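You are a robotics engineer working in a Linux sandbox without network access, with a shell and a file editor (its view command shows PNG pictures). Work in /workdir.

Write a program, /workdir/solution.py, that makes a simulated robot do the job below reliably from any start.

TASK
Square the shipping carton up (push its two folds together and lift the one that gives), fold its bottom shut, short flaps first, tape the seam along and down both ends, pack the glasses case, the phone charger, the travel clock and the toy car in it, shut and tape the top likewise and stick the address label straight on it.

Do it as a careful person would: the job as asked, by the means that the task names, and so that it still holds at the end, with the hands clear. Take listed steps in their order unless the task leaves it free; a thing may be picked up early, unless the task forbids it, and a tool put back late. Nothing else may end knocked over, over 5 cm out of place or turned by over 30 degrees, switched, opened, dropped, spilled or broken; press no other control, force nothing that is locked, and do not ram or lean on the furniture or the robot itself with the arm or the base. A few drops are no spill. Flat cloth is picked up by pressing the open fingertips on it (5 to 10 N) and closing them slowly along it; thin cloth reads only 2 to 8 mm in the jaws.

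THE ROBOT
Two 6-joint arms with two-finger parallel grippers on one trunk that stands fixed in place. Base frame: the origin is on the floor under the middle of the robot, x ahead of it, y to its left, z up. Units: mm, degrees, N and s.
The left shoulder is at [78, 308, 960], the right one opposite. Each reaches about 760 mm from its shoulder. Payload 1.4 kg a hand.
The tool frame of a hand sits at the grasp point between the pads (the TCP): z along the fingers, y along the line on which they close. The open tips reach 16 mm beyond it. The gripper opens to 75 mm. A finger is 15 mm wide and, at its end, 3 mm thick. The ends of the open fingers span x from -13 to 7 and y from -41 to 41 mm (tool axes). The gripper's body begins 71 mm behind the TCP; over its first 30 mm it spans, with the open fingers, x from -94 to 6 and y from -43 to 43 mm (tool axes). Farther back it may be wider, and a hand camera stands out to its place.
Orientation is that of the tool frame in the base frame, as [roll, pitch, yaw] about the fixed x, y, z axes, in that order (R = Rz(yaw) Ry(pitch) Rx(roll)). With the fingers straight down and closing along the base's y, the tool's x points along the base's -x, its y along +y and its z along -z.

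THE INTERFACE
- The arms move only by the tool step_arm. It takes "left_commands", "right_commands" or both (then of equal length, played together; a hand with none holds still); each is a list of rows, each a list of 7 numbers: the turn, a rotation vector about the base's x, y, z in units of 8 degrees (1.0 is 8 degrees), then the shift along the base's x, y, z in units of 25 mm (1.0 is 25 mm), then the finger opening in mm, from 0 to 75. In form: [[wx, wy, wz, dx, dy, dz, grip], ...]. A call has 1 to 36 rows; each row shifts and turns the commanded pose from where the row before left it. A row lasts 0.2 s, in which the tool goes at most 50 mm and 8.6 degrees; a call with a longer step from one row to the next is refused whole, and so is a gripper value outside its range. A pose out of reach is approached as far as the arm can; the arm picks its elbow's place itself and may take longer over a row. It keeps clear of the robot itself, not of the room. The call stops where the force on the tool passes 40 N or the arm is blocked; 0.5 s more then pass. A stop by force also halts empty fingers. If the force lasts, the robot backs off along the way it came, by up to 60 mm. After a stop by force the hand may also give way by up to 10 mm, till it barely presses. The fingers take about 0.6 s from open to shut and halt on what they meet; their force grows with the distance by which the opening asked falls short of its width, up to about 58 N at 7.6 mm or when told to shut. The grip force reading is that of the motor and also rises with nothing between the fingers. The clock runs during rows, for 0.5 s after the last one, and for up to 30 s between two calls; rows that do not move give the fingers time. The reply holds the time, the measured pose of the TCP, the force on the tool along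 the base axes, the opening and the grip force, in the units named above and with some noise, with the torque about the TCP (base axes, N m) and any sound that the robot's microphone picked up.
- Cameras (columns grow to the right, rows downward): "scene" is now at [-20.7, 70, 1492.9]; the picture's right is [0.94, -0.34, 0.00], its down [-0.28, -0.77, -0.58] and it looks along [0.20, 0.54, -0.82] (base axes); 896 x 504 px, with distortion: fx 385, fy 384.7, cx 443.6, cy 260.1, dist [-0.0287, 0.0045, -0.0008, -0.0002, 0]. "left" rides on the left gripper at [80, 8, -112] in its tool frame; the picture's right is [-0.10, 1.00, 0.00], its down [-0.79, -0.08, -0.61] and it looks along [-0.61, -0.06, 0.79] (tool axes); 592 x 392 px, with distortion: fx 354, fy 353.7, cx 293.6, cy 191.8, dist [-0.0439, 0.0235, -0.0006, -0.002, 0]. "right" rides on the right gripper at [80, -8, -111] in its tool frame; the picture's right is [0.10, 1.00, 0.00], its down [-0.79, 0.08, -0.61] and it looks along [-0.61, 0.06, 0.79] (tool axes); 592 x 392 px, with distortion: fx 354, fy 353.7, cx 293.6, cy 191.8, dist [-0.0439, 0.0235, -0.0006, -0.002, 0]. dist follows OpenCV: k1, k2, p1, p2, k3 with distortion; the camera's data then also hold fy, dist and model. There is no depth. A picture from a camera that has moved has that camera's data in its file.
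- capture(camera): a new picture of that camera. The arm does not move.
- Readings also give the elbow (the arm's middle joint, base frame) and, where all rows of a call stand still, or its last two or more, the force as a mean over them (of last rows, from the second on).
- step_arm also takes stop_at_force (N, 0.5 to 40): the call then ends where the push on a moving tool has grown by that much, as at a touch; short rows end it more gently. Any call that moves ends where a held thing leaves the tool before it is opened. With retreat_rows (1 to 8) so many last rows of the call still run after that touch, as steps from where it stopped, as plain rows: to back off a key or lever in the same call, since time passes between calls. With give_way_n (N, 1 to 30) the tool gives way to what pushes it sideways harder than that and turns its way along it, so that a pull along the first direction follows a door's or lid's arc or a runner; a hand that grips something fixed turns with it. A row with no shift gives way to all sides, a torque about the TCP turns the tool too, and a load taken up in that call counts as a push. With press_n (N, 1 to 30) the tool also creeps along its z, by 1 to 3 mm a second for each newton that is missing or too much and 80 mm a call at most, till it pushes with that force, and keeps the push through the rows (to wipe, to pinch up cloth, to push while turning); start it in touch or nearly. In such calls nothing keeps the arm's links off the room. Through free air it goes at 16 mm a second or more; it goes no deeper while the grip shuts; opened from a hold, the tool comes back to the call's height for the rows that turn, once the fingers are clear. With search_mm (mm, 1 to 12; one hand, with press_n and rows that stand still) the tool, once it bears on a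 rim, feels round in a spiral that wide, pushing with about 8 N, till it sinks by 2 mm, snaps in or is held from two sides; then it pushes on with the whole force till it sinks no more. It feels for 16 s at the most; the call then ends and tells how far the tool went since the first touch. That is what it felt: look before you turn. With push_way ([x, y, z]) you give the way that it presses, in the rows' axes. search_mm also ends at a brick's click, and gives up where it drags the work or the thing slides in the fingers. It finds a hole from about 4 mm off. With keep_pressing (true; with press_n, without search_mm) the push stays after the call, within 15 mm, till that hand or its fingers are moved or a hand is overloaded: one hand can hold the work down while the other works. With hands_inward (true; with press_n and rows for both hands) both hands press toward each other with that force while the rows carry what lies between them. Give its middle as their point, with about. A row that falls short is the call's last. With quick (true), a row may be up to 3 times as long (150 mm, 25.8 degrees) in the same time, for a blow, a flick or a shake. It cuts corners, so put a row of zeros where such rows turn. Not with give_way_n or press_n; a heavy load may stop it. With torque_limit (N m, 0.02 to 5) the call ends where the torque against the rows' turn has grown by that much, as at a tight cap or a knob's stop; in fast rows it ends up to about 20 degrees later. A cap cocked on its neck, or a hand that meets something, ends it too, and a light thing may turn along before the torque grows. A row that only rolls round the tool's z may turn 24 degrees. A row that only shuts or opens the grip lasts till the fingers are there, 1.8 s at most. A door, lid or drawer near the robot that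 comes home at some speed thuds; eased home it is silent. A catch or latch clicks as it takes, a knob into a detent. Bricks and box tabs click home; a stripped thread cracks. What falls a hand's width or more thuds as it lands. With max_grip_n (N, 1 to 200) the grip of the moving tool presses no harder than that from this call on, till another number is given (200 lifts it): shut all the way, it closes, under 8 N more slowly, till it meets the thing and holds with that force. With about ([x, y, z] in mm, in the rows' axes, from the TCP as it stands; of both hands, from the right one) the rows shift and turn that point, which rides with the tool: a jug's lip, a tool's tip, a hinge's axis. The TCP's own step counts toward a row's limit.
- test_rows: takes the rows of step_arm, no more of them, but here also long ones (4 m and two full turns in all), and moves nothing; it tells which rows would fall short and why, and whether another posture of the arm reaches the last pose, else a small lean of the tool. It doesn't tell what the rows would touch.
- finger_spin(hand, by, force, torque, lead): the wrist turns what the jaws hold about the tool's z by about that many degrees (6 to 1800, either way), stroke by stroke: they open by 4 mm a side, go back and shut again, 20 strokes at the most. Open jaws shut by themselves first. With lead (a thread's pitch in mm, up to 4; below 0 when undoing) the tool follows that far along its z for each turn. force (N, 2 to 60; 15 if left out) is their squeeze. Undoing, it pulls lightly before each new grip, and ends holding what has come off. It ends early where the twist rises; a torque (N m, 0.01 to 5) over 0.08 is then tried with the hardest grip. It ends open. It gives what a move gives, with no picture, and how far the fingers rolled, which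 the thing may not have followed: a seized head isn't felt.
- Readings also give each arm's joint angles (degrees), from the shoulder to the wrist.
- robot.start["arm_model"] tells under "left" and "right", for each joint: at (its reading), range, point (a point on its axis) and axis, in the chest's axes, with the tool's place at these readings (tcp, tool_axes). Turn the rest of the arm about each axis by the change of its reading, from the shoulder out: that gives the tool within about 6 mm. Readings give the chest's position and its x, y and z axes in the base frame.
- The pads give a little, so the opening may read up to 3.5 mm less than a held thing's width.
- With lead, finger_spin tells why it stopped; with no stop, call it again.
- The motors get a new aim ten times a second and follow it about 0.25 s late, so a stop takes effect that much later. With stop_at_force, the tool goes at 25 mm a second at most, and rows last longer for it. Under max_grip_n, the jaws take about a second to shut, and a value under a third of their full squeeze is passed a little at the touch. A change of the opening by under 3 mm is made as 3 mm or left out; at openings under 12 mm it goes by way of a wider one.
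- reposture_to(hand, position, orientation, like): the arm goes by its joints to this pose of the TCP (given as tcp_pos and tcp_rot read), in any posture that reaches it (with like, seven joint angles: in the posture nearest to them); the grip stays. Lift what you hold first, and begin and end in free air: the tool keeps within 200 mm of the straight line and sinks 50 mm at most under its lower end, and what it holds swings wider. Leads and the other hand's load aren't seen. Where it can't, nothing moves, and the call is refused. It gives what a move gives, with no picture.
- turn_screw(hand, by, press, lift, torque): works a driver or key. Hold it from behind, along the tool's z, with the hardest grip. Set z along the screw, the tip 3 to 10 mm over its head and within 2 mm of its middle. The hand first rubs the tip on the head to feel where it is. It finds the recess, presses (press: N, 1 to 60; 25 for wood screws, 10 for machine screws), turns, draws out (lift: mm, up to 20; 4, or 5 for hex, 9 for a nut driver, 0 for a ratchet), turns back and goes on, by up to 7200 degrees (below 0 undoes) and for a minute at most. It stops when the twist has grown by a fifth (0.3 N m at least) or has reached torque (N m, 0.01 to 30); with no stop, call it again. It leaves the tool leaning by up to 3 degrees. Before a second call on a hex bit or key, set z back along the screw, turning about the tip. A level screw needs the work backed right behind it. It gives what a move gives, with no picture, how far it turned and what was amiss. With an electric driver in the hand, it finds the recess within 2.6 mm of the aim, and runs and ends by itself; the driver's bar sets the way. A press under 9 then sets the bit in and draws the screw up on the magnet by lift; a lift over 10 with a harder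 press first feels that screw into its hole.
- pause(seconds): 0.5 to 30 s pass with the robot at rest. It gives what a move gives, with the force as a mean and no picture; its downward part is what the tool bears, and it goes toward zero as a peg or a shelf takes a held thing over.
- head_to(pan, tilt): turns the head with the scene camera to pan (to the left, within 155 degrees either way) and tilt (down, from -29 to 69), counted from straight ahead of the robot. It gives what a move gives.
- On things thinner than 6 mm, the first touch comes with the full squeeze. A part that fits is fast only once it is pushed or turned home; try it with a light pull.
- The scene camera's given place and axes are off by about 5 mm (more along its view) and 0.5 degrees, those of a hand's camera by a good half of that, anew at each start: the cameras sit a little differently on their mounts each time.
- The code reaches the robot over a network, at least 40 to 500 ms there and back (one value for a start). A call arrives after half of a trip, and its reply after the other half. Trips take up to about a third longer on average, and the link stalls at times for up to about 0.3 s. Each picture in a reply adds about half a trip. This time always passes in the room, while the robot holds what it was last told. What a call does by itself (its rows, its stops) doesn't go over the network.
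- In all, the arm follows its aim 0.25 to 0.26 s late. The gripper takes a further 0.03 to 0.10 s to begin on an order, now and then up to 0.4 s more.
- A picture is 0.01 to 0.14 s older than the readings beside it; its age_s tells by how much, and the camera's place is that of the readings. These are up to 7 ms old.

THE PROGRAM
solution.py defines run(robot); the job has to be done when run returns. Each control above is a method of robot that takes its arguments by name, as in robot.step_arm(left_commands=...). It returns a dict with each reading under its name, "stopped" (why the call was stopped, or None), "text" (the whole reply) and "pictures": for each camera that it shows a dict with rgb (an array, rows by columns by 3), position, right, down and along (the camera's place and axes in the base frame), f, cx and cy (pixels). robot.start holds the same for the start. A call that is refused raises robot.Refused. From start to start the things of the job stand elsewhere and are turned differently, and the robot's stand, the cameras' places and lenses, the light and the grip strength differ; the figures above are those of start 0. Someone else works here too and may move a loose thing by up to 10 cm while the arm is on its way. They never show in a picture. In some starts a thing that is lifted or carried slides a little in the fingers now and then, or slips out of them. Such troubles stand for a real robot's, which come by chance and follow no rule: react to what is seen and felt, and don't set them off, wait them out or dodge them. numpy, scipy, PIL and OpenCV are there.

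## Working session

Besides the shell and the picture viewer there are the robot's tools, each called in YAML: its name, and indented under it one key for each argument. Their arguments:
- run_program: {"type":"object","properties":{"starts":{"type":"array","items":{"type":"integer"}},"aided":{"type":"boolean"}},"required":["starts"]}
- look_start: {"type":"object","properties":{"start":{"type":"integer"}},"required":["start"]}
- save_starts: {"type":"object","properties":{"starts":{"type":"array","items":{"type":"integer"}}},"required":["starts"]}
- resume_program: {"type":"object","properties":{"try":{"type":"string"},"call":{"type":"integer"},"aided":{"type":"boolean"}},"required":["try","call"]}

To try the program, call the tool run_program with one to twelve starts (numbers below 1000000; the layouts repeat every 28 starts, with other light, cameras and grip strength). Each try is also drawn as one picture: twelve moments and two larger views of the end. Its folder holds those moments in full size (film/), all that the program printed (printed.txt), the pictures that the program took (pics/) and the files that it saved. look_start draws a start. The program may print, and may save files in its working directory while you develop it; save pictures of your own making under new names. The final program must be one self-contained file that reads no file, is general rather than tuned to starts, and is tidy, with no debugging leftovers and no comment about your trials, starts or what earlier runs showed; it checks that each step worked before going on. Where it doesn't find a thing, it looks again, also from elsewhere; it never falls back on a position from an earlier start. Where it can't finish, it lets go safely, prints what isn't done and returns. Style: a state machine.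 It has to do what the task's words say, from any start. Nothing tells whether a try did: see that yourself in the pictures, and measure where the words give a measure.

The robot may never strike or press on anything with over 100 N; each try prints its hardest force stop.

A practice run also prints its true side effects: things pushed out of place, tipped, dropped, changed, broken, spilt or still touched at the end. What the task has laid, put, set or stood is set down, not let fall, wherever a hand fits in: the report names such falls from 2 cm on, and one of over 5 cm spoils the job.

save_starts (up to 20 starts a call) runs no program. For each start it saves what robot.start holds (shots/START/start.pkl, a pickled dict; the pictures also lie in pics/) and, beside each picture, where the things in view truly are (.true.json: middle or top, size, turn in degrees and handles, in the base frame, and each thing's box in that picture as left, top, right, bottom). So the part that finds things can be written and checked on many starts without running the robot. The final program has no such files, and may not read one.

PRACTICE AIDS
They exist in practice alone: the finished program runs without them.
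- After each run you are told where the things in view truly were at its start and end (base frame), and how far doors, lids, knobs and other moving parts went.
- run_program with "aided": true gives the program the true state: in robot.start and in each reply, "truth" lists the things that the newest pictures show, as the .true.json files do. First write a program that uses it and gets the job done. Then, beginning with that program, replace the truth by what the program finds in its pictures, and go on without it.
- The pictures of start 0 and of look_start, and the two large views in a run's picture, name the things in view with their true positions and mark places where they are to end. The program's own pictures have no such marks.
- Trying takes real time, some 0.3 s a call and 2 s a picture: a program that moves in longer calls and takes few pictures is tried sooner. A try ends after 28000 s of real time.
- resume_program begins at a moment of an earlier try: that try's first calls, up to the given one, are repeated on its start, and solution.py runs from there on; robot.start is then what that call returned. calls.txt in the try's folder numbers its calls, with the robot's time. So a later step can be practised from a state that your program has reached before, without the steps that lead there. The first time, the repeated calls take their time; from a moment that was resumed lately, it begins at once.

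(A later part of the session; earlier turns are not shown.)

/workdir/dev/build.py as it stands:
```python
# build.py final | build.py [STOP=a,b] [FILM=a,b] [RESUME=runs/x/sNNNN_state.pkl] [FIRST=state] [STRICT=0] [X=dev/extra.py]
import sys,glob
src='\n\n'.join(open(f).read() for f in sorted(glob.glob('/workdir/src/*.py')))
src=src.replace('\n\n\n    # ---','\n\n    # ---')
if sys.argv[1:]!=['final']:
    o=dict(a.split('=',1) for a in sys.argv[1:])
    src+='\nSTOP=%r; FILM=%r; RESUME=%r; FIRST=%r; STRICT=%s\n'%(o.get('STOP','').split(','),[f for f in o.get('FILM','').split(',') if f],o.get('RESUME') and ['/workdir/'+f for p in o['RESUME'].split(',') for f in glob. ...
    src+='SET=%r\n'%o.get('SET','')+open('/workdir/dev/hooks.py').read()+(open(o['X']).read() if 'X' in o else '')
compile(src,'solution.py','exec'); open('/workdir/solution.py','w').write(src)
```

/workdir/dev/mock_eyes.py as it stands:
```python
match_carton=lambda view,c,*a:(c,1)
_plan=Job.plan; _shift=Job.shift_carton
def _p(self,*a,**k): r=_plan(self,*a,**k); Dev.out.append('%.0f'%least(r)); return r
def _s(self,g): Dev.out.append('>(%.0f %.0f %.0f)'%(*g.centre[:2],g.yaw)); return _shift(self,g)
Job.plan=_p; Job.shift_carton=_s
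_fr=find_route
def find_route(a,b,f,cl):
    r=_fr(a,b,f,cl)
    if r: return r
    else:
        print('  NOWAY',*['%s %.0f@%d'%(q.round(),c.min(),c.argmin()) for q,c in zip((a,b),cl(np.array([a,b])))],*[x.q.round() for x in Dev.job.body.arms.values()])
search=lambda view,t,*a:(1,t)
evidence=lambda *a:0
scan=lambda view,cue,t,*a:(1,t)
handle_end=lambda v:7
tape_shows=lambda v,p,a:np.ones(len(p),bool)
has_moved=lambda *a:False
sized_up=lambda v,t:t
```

```bash
cd /workdir && cat src/f_moves.py
```

```text
# ---------------------------------------------------------------- how the hands may do each step
# Each function here gives, for one or both hands, the ways among which the planner chooses.

CAMERA_AT = vec(80, 0, -112)                     # in the tool's axes
CLEAR_SIGHT = unit(vec(-0.38, 0, 0.92))          # where a hand camera looks past the fingers
GENTLE = 20.0                                    # the grip on the goods
PIN = Z * -13                                    # the push that holds the flat carton down
SUPPLE = Q_HIGH - (0, 0, 15, 0, 0, 0)            # folded beyond this, an arm is too stiff to press with measure
SQUEEZE = 11.0                                   # with which the hands carry the carton between them
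INNER, OUTER = 1, -1                             # the fingers of a hand that stands astride a wall
# The stages of a way along which the carton is taken: the share of the way, and the lift.
STAGES = (0, 0), (0, 10), (0.25, 10), (0.5, 10), (0.75, 10), (1, 10), (1, 0)
# The leading fingertip's way in creasing a short flap: inside the hinge, below it, and the jaws' opening.
DEEP_CREASE = (42, 25, 60), (32, 42, 40), (27, 44, 30), (18, 44, 19), (27, 44, 34)
SHALLOW_CREASE = (44, 18, 66), (42, 28, 58), (40, 33, 52), (38, 35, 48), (42, 28, 56)
# The stages of folding a long flap: its angle, the push that it takes, and the jaws' opening.
LONG_FOLD = (0, 2, 48), (12, 5.5, 48), (22, 7.5, 48), (34, 7.5, 48), (46, 7.5, 44), (60, 8, 38), (75, 8, 28), (90, 9, 22)


def dragging(carton, goal, crosswise):
    """Both hands press on the flat carton and slide it."""
    clear = 30 + WIDTH * sin(carton.corner)

    def path(side, apart, across, lean, toward, roll):
        R = axes(leaning(heading(toward), lean), heading(toward + roll))
        spot = Z * 11 + (X * across * 3.5 + Y * side * apart * 0.7 if crosswise else Y * across - X * side * apart)
        begin, end = (at.centre + times(at.R, spot) for at in (carton, goal))
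        pull = 3 * (end - begin) / (norm(end - begin)[..., None] + 10)
        return [Aim(point, rot(Z, at.yaw - carton.yaw) @ R, TIP, push, 0)
                for at, point, push in ((carton, begin + Z * clear, NONE), (carton, begin, Z * -6), (goal, end, pull - Z * 6),
                                        (goal, end, Z * -2), (goal, end + Z * clear, NONE))]

    return {hand: Ways(partial(path, SIDE[hand]), (80, 120, 150), (-35, 0, 35), (0, 0, 40), (-70, 0, 70),
                       (90, 180, 270)) for hand in HANDS}


def pin(carton, depth, aside, lean=28.0, twist=0.0):
    """Shut fingertips on the strip of the flat carton's lower layer that shows in front of the short flap."""
    u, v, _ = carton.R.T
    z = leaning(v, lean) + u * sin(aside)
    return Aim(carton.flap(3).point(0, FLAP - depth, -BOARD / 2, 15), rot(z, twist) @ axes(z, -u), TIP, grip=0)


def on_fold(carton, corner, force, lean, aside, last_lean, last_aside, twist):
    """An open hand's lower fingertip behind the right fold, when the walls have opened so far."""
    u, v, _ = carton.R.T
    foot = carton.point((LENGTH - WIDTH * cos(carton.corner)) / 2, -28, 2)
    out = (WIDTH - 3) * cos(corner) + max(0, corner - 60) * 0.25
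    up = WIDTH * sin(corner) - min(corner / 4, 13)
    share = np.clip((corner - 40) / 95, 0, 1)
    z = leaning(-u, lean + (last_lean - lean) * share) + v * sin(aside + (last_aside - aside) * share)
    return Aim(foot + u * out + Z * up, rot(z, twist * share) @ axes(z, -v), TIP - Y * 38,
               force * (Z * cos(corner) / 4 - u), 75)


def squaring(carton, table, obstacles):
    """The left hand holds the lower layer down, the right pushes its fold toward the other and lifts it."""
    opened = {corner: carton.opened(corner).blocks for corner in (22, 50, 90, 122)}

    def left(aside, lean, twist):
        deep = pin(carton, lean / 4, aside, lean, twist).by(push=PIN)
        return [pin(carton, -16, aside), pin(carton, 5, aside).by(near=opened[22], push=PIN),
                pin(carton, 0, aside, lean, twist), *(deep.by(near=opened[corner]) for corner in (50, 90, 122)), deep]

    def right(*stance):
        fold = {corner: on_fold(carton, corner, 3, *stance) for corner in (0, *opened, 150)}
        return [fold[0].by(carton.R[:, 0] * 16), fold[22], fold[0],
                *(fold[corner].by(near=opened[corner]) for corner in (50, 90, 122)), fold[150]]

    spots = np.array([left(0, 0, 0)[0].point, right(0, 0, 0, 0, 0)[0].point])
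    room = min(inside_edge(table, spots) - 8, obstacles.gaps(opened[122].balls()).min() + 6)
    return {'left': Ways(left, (-10, 0, 35), (32, 46, 55), (-25, 0, 25), room=room, limits=SUPPLE),
            'right': Ways(right, (18, 25, 40), (-10, 0, 35), (20, 35, 75), (-25, 0, 45), (-40, 0, 40), fuss=8)}


def carrying(carton, goal, left, from_above):
    """The jaws stand astride two edges, and the outer pads hold the stiff carton by two opposite walls.

    In a quarter turn the hands go along for the first half; then the carton pivots between the pads.
    """
    pivot = 45 * (goal.lying != carton.lying)

    def path(side, inward, pitch, face):
        depth = np.clip(75 * sin(inward) * cos(abs(pitch) + pivot / 2) - 14, 20, 42)

        def hold(share, lift, off=0.0):
            held, slope = carton.on_way(goal, share, lift), pitch + pivot * min(0.5, 1.5 - 2 * share)
            wall, away = held.flap(side), -Z if carton.lying else -held.flap(left).along
            away, down, half = (-wall.up, -away, LONG_HINGE) if from_above else (away, -wall.up, wall.length / 2 + SLOT)
            ahead = away * cos(slope) + down * sin(slope)
            R = axes(ahead * cos(inward) + wall.inward * sin(inward), cross(ahead, wall.inward) * np.sign(face))
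            middle = (wall.hinge + held.flap(side, -1).hinge) / 2
            return Aim(middle - wall.inward * (BOARD / 2 + off) + away * (depth - half), R, TIP + Y * 37.5 * np.sign(face),
                       wall.inward * (0 if off else SQUEEZE), 75, held.blocks)

        return [hold(0, 0, 30), hold(0, 0, 3), *(hold(*stage) for stage in STAGES), hold(1, -4), hold(1, 0, 3), hold(1, 0, 25)]

    return {hand: Ways(partial(path, side), (28 + pivot / 3, 45 + pivot / 5, 65), (pivot * 0.7 - 45, 0, 45 - pivot * 0.7), (-1, 0.01, 1))
            for hand, side in zip(HANDS, (left, (left + 2) % 4))}


def means_of_moving(carton, goal):
    """The holds by which the carton can be taken to a goal."""
    if carton.corner < 25:
        return [dragging(carton, goal, crosswise) for crosswise in (False, True)]
    if goal.lying and not carton.slack:
        return [carrying(carton, goal, 2, False)]
    if carton.lying:
        return [pinching(carton, goal, **{hand: 1}) for hand in HANDS]
    lefts = [side for side in range(4) if carton.flap(side).inward[1] + goal.flap(side).inward[1] < -0.6]
    pinches = [pinching(carton, goal, left=left, right=(left + 2) % 4)
               for left in lefts if max(carton.upper[left % 2::2]) < 15]
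    return pinches + [carrying(carton, goal, left, above) for left in lefts for above in (False, True) if not carton.slack]


def towing(carton, goal):
    """One hand draws the standing carton along by an open flap."""
    return [pinching(carton, goal, **{hand: side}) for hand in HANDS for side in range(4)
            if not carton.lying and max(carton.upper) < 15]


def tipping(carton):
    return means_of_moving(carton, carton.tipped())


def truing(carton):
    return means_of_moving(carton, carton)


def pinching(carton, goal, **sides):
    """Each hand pinches the open flap on a side; so they take the carton to its goal."""
    def path(side, along, slant, face, first_bend, last_bend):
        def hold(share, lift, grip=0, back=0.0):
            held = carton.on_way(goal, share, lift)
            flap, bend = held.flap(side), carton.upper[side] + first_bend + (last_bend - first_bend) * share
            R = axes(flap.along * sin(slant) - flap.radial(bend) * cos(slant), flap.along * np.sign(face))
            return Aim(flap.point(bend, 58 + back, 0, along), R, grip=grip, near=held.blocks if grip else Blocks())

        return [hold(0, 0, 56, 45), hold(0, 0, 56), hold(0, 0), *(hold(*stage) for stage in STAGES),
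                hold(1, 0, 40), hold(1, 0, 40, 42)]

    spread, bend = (45, 14) if carton.lying else (85, 5) if 1 in sides.values() else (30, 5)
    return {hand: Ways(partial(path, side), (-spread, 0, spread), (-55, 0, 55), (-1, 0.01, 1), *[(-bend, 0, bend)] * 2)
            for hand, side in sides.items()}


def with_flaps(carton, **angles):
    """The carton with its upper flaps at these angles: short and long, or far and near for one long flap."""
    names = (('short',), ('far', 'long'), ('short',), ('near', 'long'))
    return replace(carton, upper=tuple(next((angles[name] for name in own if name in angles), old)
                                       for own, old in zip(names, carton.upper)))


def fingertip(flap, into, across, face, near, point, push=NONE, grip=75, finger=INNER):
    """An aim for one fingertip of a hand that leans into the carton over a flap's hinge, and closes across it."""
    closing = flap.radial(90 - into)
    z = times(rot(closing, across), flap.radial(180 - into))
    at = TIP + Y * np.sign(face) * finger * grip / 2
    return Aim(point, axes(z, cross(closing * np.sign(face), z)), at, push, grip, near)


def folding_short(carton):
    """An open hand's leading finger folds a short flap in; astride the wall, the jaws then crease it beyond flat."""
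    near = with_flaps(carton, short=170).blocks

    def path(side, *stance):
        flap = carton.flap(side)
        tip = partial(fingertip, flap, *stance, near)
        crease = SHALLOW_CREASE if side == 0 and any(carton.lower) else DEEP_CREASE
        return [tip(flap.point(0, 61, 28)),
                *(tip(flap.point(angle, 61 - angle / 9, 4), flap.normal(angle) * -min(2 + angle / 6, 5))
                  for angle in range(0, 91, 15)),
                *(tip(flap.point(90, inside, -below), Z * -4, grip) for inside, below, grip in crease),
                tip(flap.point(90, 42, -25), grip=64), tip(flap.point(90, 45, 30)), tip(flap.point(90, -30, 45))]

    return {hand: Ways(partial(path, side), (0, 12, 22), (-50, 0, 50), (-1, 0.01, 1))
            for hand, side in zip(HANDS, (2, 0))}


def folding_long(carton):
    """Each hand in turn folds a long flap with its outer pad, while the other backs the opposite side.

    So that the carton does not tip, the left hand keeps its own flap down as it backs its side.
    On the packed carton one short flap is creased less, and the right hand keeps that down.
    """
    packed = any(carton.lower)
    shut = with_flaps(carton, short=95, long=90).blocks
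    thrusts = [force * cos(angle) for angle, force, _ in LONG_FOLD]

    def path(side, into, across, face):
        flap, first = carton.flap(side), min(carton.upper[side], 50)
        along = 50.0 * packed * (side - 2)

        def tip(angle, radius, off, grip):
            return fingertip(flap, into, across, face, shut + Blocks(flap.block(angle)),
                             flap.point(angle, radius, off, along), NONE, grip, OUTER)

        above, astride, released = tip(first, 88, 16, 48), tip(first, 64, 16, 48), tip(60, 60, 8, 26)
        fold = [tip(max(angle, first), 64, 2, grip).by(push=flap.normal(angle) * -force)
                for angle, force, grip in LONG_FOLD]
        fold = [astride, *fold, released, released.by(Z * 40)]
        if side == 1:
            on = fingertip(flap, into, across, face, shut, flap.point(90, 31, 2, along), grip=46)
            backing = [on.by(flap.inward * 9, push=flap.inward * thrust, brace=Z * -11) for thrust in thrusts]
            return [above, *fold, on.by(Z * 50), on.by(brace=Z * -8), *backing, on.by(Z * 20), on.by(Z * 50)]
        on = tip(first, 30, 7, 35)
        if packed:
            on = fingertip(flap, 6, 2 * np.sign(face), face, shut, flap.point(90, 24, 0, along + 5), grip=36)
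            above = on.by(Z * 92)
        backing = [on.by(flap.inward * 9 - Z * 3, push=flap.inward * thrust, brace=Z * -3 * packed) for thrust in thrusts]
        return [above, on, *backing, on, on.by(Z * 30), astride, *fold]

    return {hand: Ways(partial(path, side), (24 - 6 * side, 30 - 5 * side, 36), (-40, 0, 40), (-1, 0.01, 1))
            for hand, side in zip(HANDS, (1, 3))}


# The tape gun in the left hand, whose fingers slant along the handle toward the roller.
GUN_HOLD, GUN_AXES = vec(-55, -17, 29), axes(leaning(X, 42), -X)
GUN_BALLS = np.array([(*vec(35, 8, 29) + 30 * heading(angle), 30) for angle in range(0, 360, 60)]
                     + [(x, y, z, 13) for x, y in ((143, -52), (125, -30), (105, -5)) for z in (13, 45)]
                     + [(x, -17, 29, 17) for x in range(-140, -20, 25)]
                     + [(x, -34 - x / 10, 3, 5) for x in range(-30, 120, 36)], float)
GUN = Load(4.1, (vec(25, -2, 29) - GUN_HOLD) @ GUN_AXES, carried(GUN_BALLS, -GUN_HOLD @ GUN_AXES, GUN_AXES.T))
ROLLER = (vec(143, -52, 29) - GUN_HOLD) @ GUN_AXES
GUN_SWAY = 5.0
# The roller's way: along the seam, beside and above it, the handle's lean ahead, and the push ahead and down.
# On the end wall the gun is tilted back till its blade cuts.
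STROKE = ((-89, 0, 10, 56, 1.5, 8), (-100, 0, 14, 56, 0, 0), (-134, 3, 12, 56, 0, 0), (-134, 3, -23, 56, 0, 0),
          (-117, 3, -23, 56, -6, 0), (-118, 3, -61, 56, -6, 1), (-120, 3, -61, 45, -7, 0), (-124, 3, -61, 33, -7, 0),
          (-143, 3, -56, 38, 0, 0), (-143, 3, 20, 42, 0, 0))


def on_seam(carton, along, up):
    return carton.frame[0] + carton.R[:, 0] * along + Z * (LONG_HINGE + BOARD / 2 + up)


def fetching(gun, carton):
    """The left hand comes down on the handle of the lying gun."""
    def path(ahead, rise):
        grasp = Aim(gun.point(*GUN_HOLD), gun.R @ GUN_AXES, grip=60, near=carton.blocks)
        return [grasp.by(gun.R[:, 0] * ahead + Z * rise), grasp]

    return {'left': Ways(path, (-20, 0, 60), (45, 60, 70))}


def sliding(gun, goal, carton):
    """A hand takes the lying gun by its handle and slides it over the table."""
    def path(lean, aside, face):
        R = axes(leaning(X, lean) + Y * sin(aside), X * np.sign(face))
        first, last = (Aim(at.point(*GUN_HOLD), at.R @ R, grip=50, near=carton.blocks) for at in (gun, goal))
        return [first.by(Z * 60), first, first.by(grip=0), first.by(grip=0, push=Z * 3), last.by(grip=0, push=Z * 3),
                last.by(grip=0), last, last.by(Z * 60)]

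    return [{hand: Ways(path, (0, 15, 42), (-20, 0, 20), (-1, 0.01, 1))} for hand in HANDS]


def taping(carton, droop=0.0, sway=GUN_SWAY):
    """The right hand holds the near flap down; the roller shuts the far one and tapes to the near end and down it.

    The gun droops in the jaws by some degrees, and its weight sways the roller aside.
    """
    shut = with_flaps(carton, short=90, long=90)
    far, near = shut.flap(1), shut.flap(3)
    ahead, across = -carton.R[:, 0], carton.R[:, 1]

    def rolling(along, aside, up, lean, forward, down):
        R = axes(-across, leaning(-ahead, lean)) @ GUN_AXES @ rot(Y, -droop)
        return Aim(on_seam(carton, along, up) + across * (aside + sway), R, rot(Y, droop) @ ROLLER,
                   ahead * forward - Z * down, 0)

    def gun(lean):
        landing = [rolling(22, 0, up, lean, 0, down).by(FLAP * (far.radial(max(angle, carton.upper[1])) - far.inward))
                   for angle, up, down in ((45, 35, 0), (45, 15, 0), (60, 12, 4), (75, 12, 6), (90, 12, 11))]
        return landing[:1] * 4 + landing + [rolling(*stage) for stage in STROKE + STROKE[-1:]]

    def holder(along, lean, toward, roll):
        R = axes(leaning(heading(carton.yaw + toward), lean), heading(roll))
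        angles = np.maximum((45, 48, 62, 76, 90, 90), 90 * (carton.upper[3] > 80))
        aims = [Aim(near.point(angle, 55, off, along), R, TIP, near.normal(angle) * -force, 0,
                    shut.blocks + Blocks(near.block(angle), far.block(45)))
                for angle, off, force in zip(angles, (25, 5, 5, 5, 3, 25), (0, 1, 3, 6, 14, 0))]
        return aims[:-1] + aims[-2:-1] * (4 + len(STROKE)) + aims[-1:]

    return {'left': Ways(gun, (40, 48, 58), load=GUN),
            'right': Ways(holder, (0, 60, 92), (0, 10, 55), (30, 90, 200), (90, 200, 330))}


def peering(hand, point, carton, slant=NONE, along=None):
    """A hand's camera looks at a point, as nearly as may be from above or at a given slant.

    A long thing shows whole only if the picture's rows run along it.
    """
    def path(tilt_x, tilt_y, roll, distance):
        R = axes(X * sin(tilt_x) + Y * sin(tilt_y) - Z + slant, heading(roll)) @ axes(CLEAR_SIGHT, X).T
        return [Aim(point, R, CAMERA_AT + CLEAR_SIGHT * distance, grip=75, near=carton.blocks)]

    rolls = [(0, 180, 360)] if along is None else [along + side + vec(-35, 0, 35) for side in (-90, 90)]
    return [{hand: Ways(path, (-30, 0, 30), (-30, 0, 30), roll, (200, 230 if along is None else 280, 330))}
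            for roll in rolls]


@dataclass
class Stowage:
    """How a good is packed."""
    place: tuple                                 # in the carton
    turn: float                                  # against the carton
    width: float                                 # in the jaws
    leeway: float                                # how far off its middle they may hold it
    slope: float                                 # how steeply it may come down without toppling


GOODS = {'charger': Stowage((-45, 31), 90, 30, 9, 36), 'car': Stowage((64, 33), 90, 32, 5, 20),
         'case': Stowage((22, -29), 0, 54, 48, 12), 'clock': Stowage((1, 35), 90, 56, 0, 16)}


def stowed(carton, name):
    return Thing(name, carton.point(*GOODS[name].place, 2 * BOARD - 4), carton.yaw + GOODS[name].turn)


def packing(carton, good, others, packed):
    """The right hand takes a good from among others and stands it in the carton.

    It leans to fit between the flaps, so the good may come down on one edge first.
    """
    stowage, goal = GOODS[good.name], stowed(carton, good.name)
    inside = sum((stowed(carton, name).bulk for name in packed), carton.blocks)
    along, across = heading(-stowage.turn), heading(90 - stowage.turn)
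    outline = SHAPES[good.shape].balls(10)[:, :3]
    half_length, height = (outline @ along).max(), max(29, outline[:, 2].max() - 14)

    def path(face, ends, lean, tilt, pitch, pick_tilt, off, higher, stretch):
        R = axes(leaning(along, lean - pitch), along * face)
        at = times(np.swapaxes(R, -1, -2), -along * off - Z * (height + higher))
        pick = Aim(good.centre + Z * 4, rot(Z, good.yaw + ends) @ R, at)
        pick = Aim(pick.tcp, rot(Z, good.yaw + ends) @ rot(along, pick_tilt) @ R, grip=min(stowage.width + 18, 70),
                   near=others + carton.blocks)
        R = goal.R @ rot(across, -pitch) @ R
        rise = abs(sin(tilt)) * stowage.width / 2 + abs(sin(pitch)) * half_length
        place = Aim(goal.centre + Z * rise, rot(carton.R[:, 0], tilt) @ R, at, grip=stowage.width + 8, near=inside)
        return [pick.by(Z * 55 - pick.R[..., 2] * 30), pick, place, place.by(Z * 110),
                place.by(Z * 184 - carton.R[:, 1] * max(0, y), R=rot(sideways, stretch) @ R)]

    (x, y), slope, sideways = stowage.place, stowage.slope, cross(carton.centre - Chain('right').foot, Z)
    return [{'right': Ways(partial(path, face, ends), x / 2.2 + vec(-1, 0, 1) * (16 + stowage.leeway / 4), y / 3 + vec(-6, 0, 6), (-slope, 0, slope),
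                           (-25, 0, 25), vec(-1, x / 70, 1) * stowage.leeway, (-2, 0, 2), (0, 15, 35), fuss=20)}
            for face in (1, -1) for ends in (0, 180)[:1 + (good.name != 'charger')]]


def feeder_under(label):
    return Thing('feeder', label.point(0, 26, 0), label.yaw)


def on_label(label, slant, pitch, face):
    """Fingertips that close from above and below on the label's free end."""
    ahead = heading(label.yaw + 90 + slant)
    R = axes(leaning(ahead, 90 - pitch), cross(ahead, Z) * np.sign(face))
    return Aim(label.point(0, -45, 75) + label.R[:, 0] * 21 * sin(slant), R, TIP, grip=36)


def label_on(carton, ends, aside):
    """The label in its place: along the seam, with its free end toward one end of the carton."""
    top = on_seam(carton, -42 * np.sign(ends), 0) + carton.R[:, 1] * aside
    return Thing('label', top - Z * 75, carton.yaw - 90 * np.sign(ends))


def dab(label, x, y, lean, toward, roll):
    """Shut fingertips that press on a spot of the label."""
    return Aim(label.point(x, y, 75), axes(leaning(heading(toward), lean), heading(roll)), TIP, Z * -8, 0)


def labelling(carton, label, stance=None):
    """The right hand draws the label off the feeder and brings it to the carton, where the left presses it on.

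    Once the label is in the hand, the hand's stance on it is given.
    """
    stances = ((-90, 0, 90), (2, 8, 20), (-1, 0.01, 1)) if stance is None else np.outer(stance, (1, 1, 1))

    def ways(goal):
        def right(slant, pitch, face):
            hold = on_label(label, slant, pitch, face).by(Z * -3, near=carton.blocks)
            laid = on_label(goal, slant, pitch + 4, face).by(Z * 6, grip=0, near=carton.blocks)
            return [hold.by(hold.R[..., 2] * vec(-35, -35, 0)), hold, hold.by(label.R[:, 1] * -15 + Z * 100, grip=0),
                    laid.by(Z * 60 + goal.R[:, 1] * 12), laid, laid.by(laid.R[..., 2] * -45, grip=14)]

        def left(*stance):
            press = dab(goal, 0, 18, *stance).by(near=carton.blocks)
            return [press.by(Z * 55, push=NONE)] * 4 + [press] * 2

        return {'right': Ways(right, *stances, load=Load()),
                'left': Ways(left, (0, 8, 45), (-120, -45, 30), (60, 180, 300))}

    return [ways(label_on(carton, ends, -28 * np.sign(carton.R[0, 1]))) for ends in (1, -1)]


def smoothing(label):
    """A hand dabs the laid label all over."""
    def path(*stance):
        dabs = [dab(label, x * way, y, *stance)
                for y, way in ((46, 1), (23, -1), (0, 1), (-23, -1), (-46, 1)) for x in (-25, 0, 25)]
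        clear = [press.by(Z * 9, push=NONE) for press in dabs]
        return [clear[0].by(Z * 30), *itertools.chain(*zip(clear, dabs, dabs, clear)), clear[-1].by(Z * 30)]

    return [{hand: Ways(path, (0, 0, 20), (-120, 0, 120), (60, 180, 300))} for hand in HANDS]
```

```bash
cd /workdir && sed -i 's/^scan=lambda view,cue,t,\*a:(1,t)/scan=lambda view,cue,t,*a:(a[0]!=12,t)/' dev/mock_eyes.py && python3 dev/build.py STRICT=6 && (timeout 570 python3 dev/mock.py 10 > /tmp/m1.txt 2>&1 & timeout 570 python3 dev/mock.py 13 > /tmp/m2.txt 2>&1; wait; cat /tmp/m1.txt /tmp/m2.txt)
```

```text
  NOWAY [ 67.  77.  36.  81. 134.  27.] 14@32 [ -5. -30.  80.  50.  90.   0.] 32@38 [ 67.  77.  36.  81. 134.  27.] [ 17.  59.  38.  74.  55. -22.]
  NOWAY [ 66.  72.  46.  82. 164.  20.] 19@0 [ -5. -30.  80.  50.  90.   0.] 32@38 [37. 49. 50. 60. 91. 45.] [ 66.  72.  46.  82. 164.  20.]
10 |su >(469 6 -46) 25 >(474 2 -44) 25 >(474 1 -44) 25 >(474 1 -44) 25 17 |to 25 |fsf 17 |flf 14 |t 25 25 25 24 24 |t >(513 -12 -57) 20 >(518 -17 -55) 25 25 25 25 25 25 |to >(499 -3 -68) 25 25 |to 25 |p 25 22 |p 25 15 |p 25 >(467 -79 -7) 25 19 |p 25 23 |fsf >(428 -32 -49) 25 18 |flf 10 |t 25 25 25 23 23 |t >(501 -51 -59) 25 >(506 -47 -57) 25 25 25 25 24 24 |tg 25 |tl 25 19 |sl 19 |sl 25 sim 1052 cpu 370
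  NOWAY [ -5. -30.  80.  50.  90.   0.] 32@38 [ 71.  12. 171. -67. 156. -72.] 15@32 [ -5. -30.  80.  50.  90.   0.] [ -5. -30.  80.  50.  90.  -0.]
13 |su 11 |to >(451 94 -49) 9 23 |fsf 18 |flf >(439 89 -41) 10 14 |t 25 25 25 16 16 25 |t >(371 -138 -69) 25 >(366 -143 -67) 25 25 25 25 25 25 25 |to >(423 -96 -95) 25 25 |to 25 |p 25 21 |p 25 >(367 -127 -49) 25 16 |p 25 SETBACK the hands have no room ['pack', '_p', 'g', 'plan'] sim 558 cpu 368
```

```bash
cd /workdir && cat src/b_arms.py
```

```text
# ---------------------------------------------------------------- the arms

UPPER, FORE, FORE_SKEW, WRIST, HAND, CRANK, HUB = 264.0, 252.2, 13.76, 73.9, 166.5, 44.0, 20.0
Q_LOW = vec(-148, -88, 19, -88, 2, -118)
Q_HIGH = vec(173, 118, 175, 88, 178, 118)
STIFFNESS = vec(80, 80, 80, 10, 10, 10)          # N m per radian
SLACK = vec(0.2, 0.7, 0.45, 0.3, 0.4, 0.33)      # friction holds each joint back by so much
LASH = vec(0.17, 0.05, 0, 0.03, 0.05, 0)         # each link trails its motor by so much
TIP = vec(0, 0, 16)
PARKED = vec(-5, -30, 80, 50, 90, 0)

FINGER_BALLS = np.array([(2, 2, 11, 5), (-1, 3, 2, 7), (-4, 5, -10, 10), (-7, 7, -28, 13), (-28, 7, -30, 13),
                         (-10, 10, -54, 16), (-45, 10, -48, 16), (-80, 10, -58, 17)], float)
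HAND_BALLS = np.array([(x, y, -88, 19) for x in (-12, -44, -76) for y in (-26, 0, 26)]
                      + [(-44, 0, -125, 32), (-44, 0, -170, 36), (80, 0, -112, 20), (45, 0, -118, 11),
                         (18, 0, -122, 11)], float)
TRUNK = Blocks(upright((35, 0, 826), (270, 874, 72)), upright((-10, 0, 1200), (100, 100, 700)),
               *(upright((60, 300 * side, height), size) for side in SIDE.values()
                 for height, size in ((900, (110, 110, 110)), (980, (90, 110, 60)))))
TABLE = Blocks(upright((500, 0, TABLE_TOP - 100), (3000, 3000, 200)))


class Chain:
    """An arm's kinematics, with the faults of its joints' zeros and of its footing."""

    def __init__(self, hand, faults=(0,) * 11):
        faults = np.array(faults, float)
        self.side = SIDE[hand]
        self.zero = faults[:6]
        self.foot = vec(60, 300 * self.side, 960) + faults[6:9]
        self.tilt = from_rotvec(vec(*faults[9:], 0))

    def joints(self, p, R):
        """The joint angles for tool poses; out of reach, the elbow's angle runs on below its range."""
        z, x = R[..., 2] @ self.tilt, R[..., 0] @ self.tilt
        c = (p - self.foot) @ self.tilt - HAND * z - CRANK * x
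        radial = unit(c * (1, 1, 0))
        aside = np.degrees(np.arcsin(np.clip(dot(z, cross(Z, radial)), -1, 1)))
        pitch = atan2(dot(z, radial), z[..., 2]) % 360
        under = cos(pitch)[..., None] * radial - sin(pitch)[..., None] * Z
        roll = atan2(dot(cross(under, x), z), dot(under, x))
        out, up = dot(c, radial) - HUB - WRIST * sin(pitch), c[..., 2] - WRIST * cos(pitch)
        span = np.hypot(out, up)
        bend = np.degrees(np.arccos(np.clip((span ** 2 - UPPER ** 2 - FORE ** 2) / (2 * UPPER * FORE), -1, 1)))
        shoulder = atan2(out, up) - atan2(FORE * sin(bend), UPPER + FORE * cos(bend))
        elbow = bend + FORE_SKEW
        return np.stack([-self.side * atan2(c[..., 1], c[..., 0]), shoulder,
                         elbow - np.maximum(0, span - UPPER - FORE), pitch - shoulder - elbow,
                         90 + self.side * aside, -self.side * roll], axis=-1) - self.zero

    def links(self, q):
        """Shoulder, elbow, wrist and the wrist's centre, the way its motor stands out, and the tool's pose."""
        swing, shoulder, elbow, wrist, aside, roll = np.moveaxis(q + self.zero, -1, 0)[..., None]
        ahead, left, up = self.tilt.T
        radial = cos(swing) * ahead - self.side * sin(swing) * left
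        across = cross(up, radial)
        pitch, aside, roll = shoulder + elbow + wrist, self.side * (aside - 90), -self.side * roll
        points = [self.foot + HUB * radial]
        for length, angle in ((UPPER, shoulder), (FORE, shoulder + elbow - FORE_SKEW), (WRIST, pitch)):
            points.append(points[-1] + length * (sin(angle) * radial + cos(angle) * up))
        under = cos(pitch) * radial - sin(pitch) * up
        z = cos(aside) * (sin(pitch) * radial + cos(pitch) * up) + sin(aside) * across
        x = cos(roll) * under + sin(roll) * cross(z, under)
        return (*points, -under, points[-1] + HAND * z + CRANK * x, np.stack([x, cross(z, x), z], axis=-1))

    def pose(self, q):
        return self.links(q)[-2:]

    def jacobian(self, q):
        """Shift (mm) and turn (rad) of the tool for a radian of each joint."""
        p, R = self.pose(q[..., None, :] + np.vstack([np.zeros(6), np.degrees(np.eye(6) * 1e-4)]))
        turn = R[..., 1:, :, :] @ np.swapaxes(R[..., :1, :, :], -1, -2)
        return np.concatenate([p[..., 1:, :] - p[..., :1, :], turn[..., [2, 0, 1], [1, 2, 0]]], axis=-1) / 1e-4

    def balls(self, q, grip):
        """The arm as balls (x, y, z, radius), from the fingertips back."""
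        shoulder, elbow, wrist, centre, out, p, R = self.links(q)
        finger = FINGER_BALLS + vec(0, grip / 2, 0, 0)
        fingers = np.stack([finger, finger * (1, -1, 1, 1)], axis=1).reshape(-1, 4)
        fore = wrist - elbow
        crook = elbow + fore * 0.057 + cross(fore, unit(cross(Z, shoulder - self.foot))) * 0.231
        rest = [(centre + 65 * out, 36), (wrist + 45 * out + 0.27 * (centre - wrist), 22)]
        rest += [(crook + (wrist - crook) * s, radius) for s, radius in ((1, 43), (0.83, 34), (0.65, 30), (0.48, 30))]
        rest += [(crook * 0.75 + elbow * 0.15 + wrist * 0.1, 74)]
        rest += [(elbow + (shoulder - elbow) * s, radius) for s, radius in ((0.2, 54), (0.5, 32))]
        rest = np.stack([np.insert(point, 3, radius, axis=-1) for point, radius in rest], axis=-2)
        return np.concatenate([carried(np.vstack([fingers, HAND_BALLS]), p, R), rest], axis=-2)


@dataclass
class Aim:
    """Where a point of the tool is to be, and with what force it is to push there; near is what it works on."""
    point: np.ndarray
    R: np.ndarray
    at: np.ndarray = field(default_factory=NONE.copy)
    push: np.ndarray = field(default_factory=NONE.copy)
    grip: float = None
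    near: Blocks = field(default_factory=Blocks)
    brace: np.ndarray = field(default_factory=NONE.copy)             # a further push that the work does not yield to

    @property
    def tcp(self):
        return self.point - times(self.R, self.at)

    @property
    def wrench(self):
        return wrench_of(self.push + self.brace, times(self.R, self.at))

    def by(self, shift=NONE, **changes):
        return replace(self, point=self.point + shift, **changes)

    def holding(self, blocks):
        """Balls along the edges of what the tool takes here, in its axes."""
        return carried(blocks.balls(15), -self.tcp @ self.R, self.R.T)


@dataclass
class Load:
    """What a hand carries, in the tool's axes; the thing as it lay, and the aims above and at that place."""
    weight: float = 0.0
    centre: np.ndarray = field(default_factory=NONE.copy)
    balls: np.ndarray = field(default_factory=lambda: np.zeros((0, 4)))
    thing: object = None
    way_back: tuple = ()

    def wrench(self, R):
        return wrench_of(Z * self.weight, R @ self.centre)


class Arm:
    """One arm's state, and the rows that bring its soft joints to an aim."""

    def __init__(self, hand, reply):
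        self.hand = hand
        self.nominal = self.chain = Chain(hand)
        self.lag = np.zeros(6)
        self.load, self.free_bias = Load(), np.zeros(6)
        self.read(reply)
        self.grip = min(75, round(self.width))
        self.forget()

    def read(self, reply):
        R = Rotation.from_euler('xyz', reply[self.hand + '_tcp_rot'], degrees=True).as_matrix()
        self.reading = (vec(*reply[self.hand + '_tcp_pos']), R)
        self.q = self.nominal.joints(*self.reading) - self.lag
        self.force = vec(*reply[self.hand + '_force'])
        self.width = reply[self.hand + '_width']

    def here(self, at=NONE):
        p, R = self.chain.pose(self.q)
        return Aim(p + R @ at, R, at)

    def joints(self, aim):
        return self.chain.joints(aim.tcp, aim.R)

    def posture(self, q):
        return Aim(*self.chain.pose(q))

    def balls(self, q, grip=None, load=None):
        balls, load = self.chain.balls(q, max(self.width, self.grip) if grip is None else grip), load or self.load
        if len(load.balls):
            balls = np.concatenate([balls, carried(load.balls, *self.chain.pose(q))], axis=-2)
        return balls

    def forget(self):
        """After a stop the robot commands about the pose that the tool has got to."""
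        self.adrift = True
        self.aim = self.here()
        self.way = np.zeros(6)
        self.bias = np.zeros(6)
        self.command = self.nominal.pose(self.q + self.lag + self.give(self.q, self.load.wrench(self.aim.R)))

    def take_up(self, load):
        self.load, self.free_bias = load, self.bias

    def let_go(self):
        self.load, self.bias = Load(), self.free_bias

    def give(self, q, wrench):
        """How far the joints yield when the tool exerts a wrench."""
        if not wrench.any():
            return np.zeros(6)
        return np.degrees(times(self.chain.jacobian(q), wrench) / 1000 / STIFFNESS)

    def rows_needed(self, aim, step, turn):
        return max(norm(aim.tcp - self.aim.tcp) / step, norm(rotvec(aim.R @ self.aim.R.T)) / turn,
                   norm(aim.push - self.aim.push) / 2.5, 1 if aim.grip is None else 1 + abs(aim.grip - self.grip) // 7)

    def rows_to(self, aim, count):
        old, old_grip, rows = self.aim, self.grip, []
        begin, swing = old.tcp + old.R @ aim.at, rotvec(aim.R @ old.R.T)
        last = self.joints(old)
        for s in np.arange(1, count + 1) / count:
            R = from_rotvec(swing * s) @ old.R
            q = self.chain.joints(begin + (aim.point - begin) * s - R @ aim.at, R)
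            self.way = np.clip(self.way + (q - last) / 0.15, -1, 1)
            self.lag = np.clip(self.lag + q - last, -LASH, LASH)
            if aim.grip is not None:
                self.grip = old_grip + (aim.grip - old_grip) * s
            wrench = old.wrench + (aim.wrench - old.wrench) * s
            wanted = q + self.lag + self.bias + SLACK * self.way + self.give(q, wrench + self.load.wrench(R))
            rows.append(self.row_to(*self.nominal.pose(np.clip(wanted, Q_LOW, Q_HIGH))))
            last = q
        self.aim = replace(aim, grip=None)
        return rows

    def row_to(self, p, R):
        shift, swing = p - self.command[0], rotvec(R @ self.command[1].T)
        share = min(1.0, 49 / max(norm(shift), 1e-9), 8.5 / max(norm(swing), 1e-9))
        self.command = (self.command[0] + shift * share, from_rotvec(swing * share) @ self.command[1])
        return [float(value) for value in (*swing * share / 8, *shift * share / 25, np.clip(self.grip, 0, 75))]

    def take_back(self, rows):
        """Strike rows that were not run from the command."""
        p, R = self.command
        for row in rows[::-1]:
            p, R = p - 25 * vec(*row[3:6]), from_rotvec(-8 * vec(*row[:3])) @ R
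        self.forget()
        self.command = p, R

    def correct(self):
        """Shift the command by what the joints have missed, and by their slack where they must turn back."""
        miss = self.joints(self.aim) - self.q
        way = np.sign(miss) * (abs(miss) > 0.06)
        self.bias = np.clip(self.bias + miss * abs(way), -2.0, 2.0)
        self.way = np.where(way * self.way < 0, 0.5 * way, self.way)

    def miss(self):
        return self.here(self.aim.at).point - self.aim.point

    def lack(self):
        """How far the tool has stayed behind in the way that it pushes."""
        return -dot(self.miss(), self.aim.push) / max(norm(self.aim.push), 1e-9)

    def is_there(self, tolerance):
        return max(norm(self.miss()), norm(rotvec(self.aim.R @ self.here().R.T))) < tolerance


def joint_room(q):
    """By how much the joint nearest to its end stays clear of it."""
    return np.minimum(q - Q_LOW, Q_HIGH - q).min(axis=-1)


def joint_line(a, b, step):
    return np.linspace(a, b, max(2, math.ceil(abs(b - a).max() / step) + 1))


def find_route(start, goal, is_free, clearance):
    """Postures between which straight moves of the joints are free; two trees grow till they meet."""
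    rng = np.random.default_rng(0)
    trees = [[[start]], [[goal]]]
    for tree, reach in itertools.product(trees, (5, 8, 12, 16)):
        around = np.clip(tree[-1][-1] + reach * unit(rng.normal(size=(150, 6))), Q_LOW + 1, Q_HIGH - 1)
        clearest = around[np.argsort(np.exp(-clearance(around) / 12).sum(axis=1))[:20]]
        tree += itertools.islice((tree[-1] + [q] for q in clearest if is_free(tree[-1][-1], q)), 1)
    for k in range(500):
        grown, other = trees[k % 2], trees[1 - k % 2]
        target = rng.dirichlet((0.6, 0.6, 0.6)) @ [start, goal, PARKED] + rng.normal(0, 5 + k / 15, 6)
        target = np.clip(target, Q_LOW + 3, Q_HIGH - 3)
        branch = min(grown, key=lambda path: norm(path[-1] - target))
        target = branch[-1] + (target - branch[-1]) * min(1, rng.uniform(8, 50) / norm(target - branch[-1]))
        if not is_free(branch[-1], target):
            continue
        grown.append(branch + [target])
        partner = min(other, key=lambda path: norm(path[-1] - target))
        if is_free(target, partner[-1]):
            path = (grown[-1] + partner[::-1])[::1 if k % 2 == 0 else -1]
            route, reached = [start], 0
            while reached < len(path) - 1:
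                reached = next((j for j in range(len(path) - 1, reached + 1, -1)
                                if is_free(path[reached], path[j])), reached + 1)
                route.append(path[reached])
            return route
    return None


class Body:
    """Both arms."""

    def __init__(self, robot):
        self.robot = robot
        self.arms = {hand: Arm(hand, robot.start) for hand in HANDS}
        self.left, self.right = self.arms.values()

    def take(self, reply):
        for arm in self.arms.values():
            arm.read(reply)
        return reply

    def move(self, left=None, right=None, step=30.0, turn=6.0, rest=0, **options):
        """Lead the hands through their aims, in time with each other; tell why the robot stopped, if it did."""
        paths = {self.arms[hand]: [path] if isinstance(path, Aim) else list(path)
                 for hand, path in zip(HANDS, (left, right)) if path}
        rows = {arm: [] for arm in paths}
        for arm in paths:
            if arm.adrift:
                self.restate(arm)
        for k in range(max(map(len, paths.values()))):
            aims = {arm: path[min(k, len(path) - 1)] for arm, path in paths.items()}
            count = math.ceil(max(arm.rows_needed(aim, step, turn) for arm, aim in aims.items()))
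            for arm, aim in aims.items():
                rows[arm] += arm.rows_to(aim, count)
        for arm in rows:
            rows[arm] += [arm.row_to(*arm.command)] * rest
        for k in range(0, len(rows[arm]), 36):
            stopped = self.send({arm: rows[arm][k:] for arm in rows}, options)
            if stopped:
                return stopped
        return None

    def restate(self, arm):
        """Tell the robot a hand's pose outright, since rows only add to whatever it commands."""
        p, R = arm.command
        with suppress(self.robot.Refused):
            self.take(self.robot.reposture_to(hand=arm.hand, position=p.tolist(), like=np.insert(arm.q, 2, 0).tolist(),
                                              orientation=Rotation.from_matrix(R).as_euler('xyz', True).tolist()))
            arm.adrift = False

    def send(self, rows, options):
        """Run as many rows as one call takes. A stop resets both commands, a row out of reach only its own hand's."""
        reply = self.take(self.robot.step_arm(**{arm.hand + '_commands': rows[arm][:36] for arm in rows}, **options))
        short = dict(re.findall(r'(left|right) hand out of reach[^:]*: row (\d+)', reply['text']))
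        for hand, arm in self.arms.items():
            if reply['stopped'] or hand in short:
                arm.forget()
            elif short:
                arm.take_back(rows.get(arm, [])[min(map(int, short.values())):])
        return reply['stopped'] or short and 'out of reach'

    def go(self, may_slip=False, **move):
        """A move that must not be stopped, unless by something that may well slip from between the fingers."""
        stopped = self.move(**move)
        if may_slip and 'left the tool' in str(stopped):
            stopped = self.move(**move)
        if stopped:
            raise Setback(f'the arm was stopped ({stopped})')

    def settle(self, *hands, tolerance=1.2):
        """Bring hands that are in free air exactly to their aims."""
        for _ in range(4):
            astray = [self.arms[hand] for hand in hands if not self.arms[hand].is_there(tolerance)]
            if not astray:
                return
            for arm in astray:
                arm.correct()
            self.go(**{arm.hand: arm.aim for arm in astray})
        if max(norm(arm.miss()) for arm in astray) > 13:
            raise Setback("something is in the hand's way")

    def reach(self, tolerance=1.2, step=30.0, **paths):
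        self.go(step=step, **paths)
        self.settle(*paths, tolerance=tolerance)

    def insist(self, **paths):
        """Lead hands against something that yields; each pushes the harder, the more it stays behind."""
        more = dict.fromkeys(paths, 0.0)
        for aims in zip(*paths.values()):
            for _ in range(4):
                harder = {hand: aim.by(push=aim.push * (1 + more[hand] / max(norm(aim.push), 3)))
                          for hand, aim in zip(paths, aims)}
                self.go(may_slip=True, step=7, turn=4, **harder)
                lacks = {hand: self.arms[hand].lack() for hand in paths}
                more = {hand: np.clip(more[hand] + np.clip(lack / 6, -1.5, 1.5), -2, 7) * bool(lack)
                        for hand, lack in lacks.items()}
                if max(lacks.values()) < 6:
                    break
            if max(lacks.values()) > 20:
                raise Setback('the card does not yield')

    def feel(self, way, **aims):
        """Press lightly on a surface at each aim; tell by how much it lies off the aim."""
        self.go(step=5, **{hand: [aim.by(push=NONE), aim.by(way, push=way * 4)] for hand, aim in aims.items()})
        return {hand: way * dot(self.arms[hand].here(aim.at).point - aim.point, way) for hand, aim in aims.items()}

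    def set_grip(self, force=200, **openings):
        for hand, opening in openings.items():
            self.arms[hand].grip = opening
        self.move(rest=2, max_grip_n=force, **{hand: self.arms[hand].aim for hand in openings})

    def set_down(self, hand):
        """Lower what a hand holds till it rests on something, and let go."""
        arm = self.arms[hand]
        height = TABLE.gaps(arm.balls(arm.q)).min()
        self.move(step=5, stop_at_force=8, **{hand: arm.here().by(Z * -height)})
        arm.let_go()
        self.set_grip(**{hand: 75})

    def clearance(self, obstacles, **postures):
        """For each ball of the arms at these postures, its distance from the obstacles and from the other arm."""
        balls = {hand: arm.balls(postures.get(hand, arm.q)) for hand, arm in self.arms.items()}
        return np.concatenate([np.minimum((obstacles + TABLE).gaps(balls[hand]),
                                          gaps_between(balls[hand], balls[OTHER[hand]])) for hand in postures], axis=-1)

    def route(self, obstacles, margin, **goals):
        """A free way for one hand, or a straight and free one for both, as their postures; None if there is none."""
        starts = {hand: self.arms[hand].joints(self.arms[hand].aim) for hand in goals}
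        ends = {hand: self.arms[hand].joints(goal) for hand, goal in goals.items()}
        start, end = (np.concatenate(list(postures.values())) for postures in (starts, ends))
        at_start, at_end = self.clearance(obstacles, **starts), self.clearance(obstacles, **ends)

        def clearance(postures):
            return self.clearance(obstacles, **dict(zip(goals, np.hsplit(postures, len(goals)))))

        def is_free(a, b):
            line = joint_line(a, b, 2.0)
            wanted = np.minimum(at_start + 0.5 * norm(line - start)[:, None], at_end + 0.5 * norm(line - end)[:, None])
            return bool((clearance(line) > np.minimum(wanted - 3, margin)).all())

        if is_free(start, end):
            return [start, end]
        return find_route(start, end, is_free, clearance) if len(goals) == 1 else None

    def follow(self, route, **goals):
        line = np.vstack([joint_line(a, b, 0.3) for a, b in zip(route, route[1:])])
        lines = dict(zip(goals, np.hsplit(line, len(goals))))
        poses = [self.arms[hand].chain.pose(lines[hand]) for hand in goals]
        rows = np.max([np.maximum(norm(np.diff(p, axis=0)) / 40, norm(rotvec(R[1:] @ R[:-1].transpose(0, 2, 1))) / 7.2)
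                       for p, R in poses], axis=0).cumsum()
        marks = np.searchsorted(rows, np.arange(0.5, rows[-1] - 0.3))
        self.go(step=48, turn=8.4, **{hand: [*map(self.arms[hand].posture, lines[hand][marks]), goal.by(grip=None)]
                                      for hand, goal in goals.items()})

    def travel(self, obstacles, **goals):
        """Take hands to their goals through free air: together if the straight way is free, else one by one."""
        def gap_to_other(hand):
            arm, other = self.arms[hand], self.arms[OTHER[hand]]
            return gaps_between(arm.balls(arm.joints(goals[hand])), other.balls(other.q)).min()

        singles = [{hand: goals[hand]} for hand in sorted(goals, key=gap_to_other)[::-1] if gap_to_other(hand) > 0]
        for margin, movers in itertools.product((22, 8, 0), [goals] * (len(goals) - 1) + singles):
            route = self.route(obstacles, margin, **movers)
            if route:
                self.follow(route, **movers)
                for hand in goals.keys() - movers.keys():
                    self.travel(obstacles, **{hand: goals[hand]})
                return
        raise Setback('the arm has no free way')

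    def back_off(self, obstacles):
        """End all pushing, and draw each hand that is near something straight away from it."""
        for hand, arm in self.arms.items():
            here, arm.bias = arm.here(), np.zeros(6)
            now = self.clearance(obstacles, **{hand: arm.q})
            ways = np.vstack([Z, -here.R[:, 2], unit(np.random.default_rng(0).normal(size=(80, 3)))])
            shifts = ways[:, None] * np.arange(6, 61, 6)[:, None] * (now.min() < 25)
            q = arm.joints(here.by(shifts))
            gaps = self.clearance(obstacles, **{hand: q})
            nearer = np.minimum(gaps - np.minimum(now, 15), 0).min(axis=(1, 2))
            merit = np.minimum(gaps[:, -1], 40).mean(axis=1) + 2 * nearer + 5 * np.minimum(joint_room(q[:, -1]), 0)
            self.move(step=10, **{hand: [here, here.by(shifts[merit.argmax(), -1])]})
```

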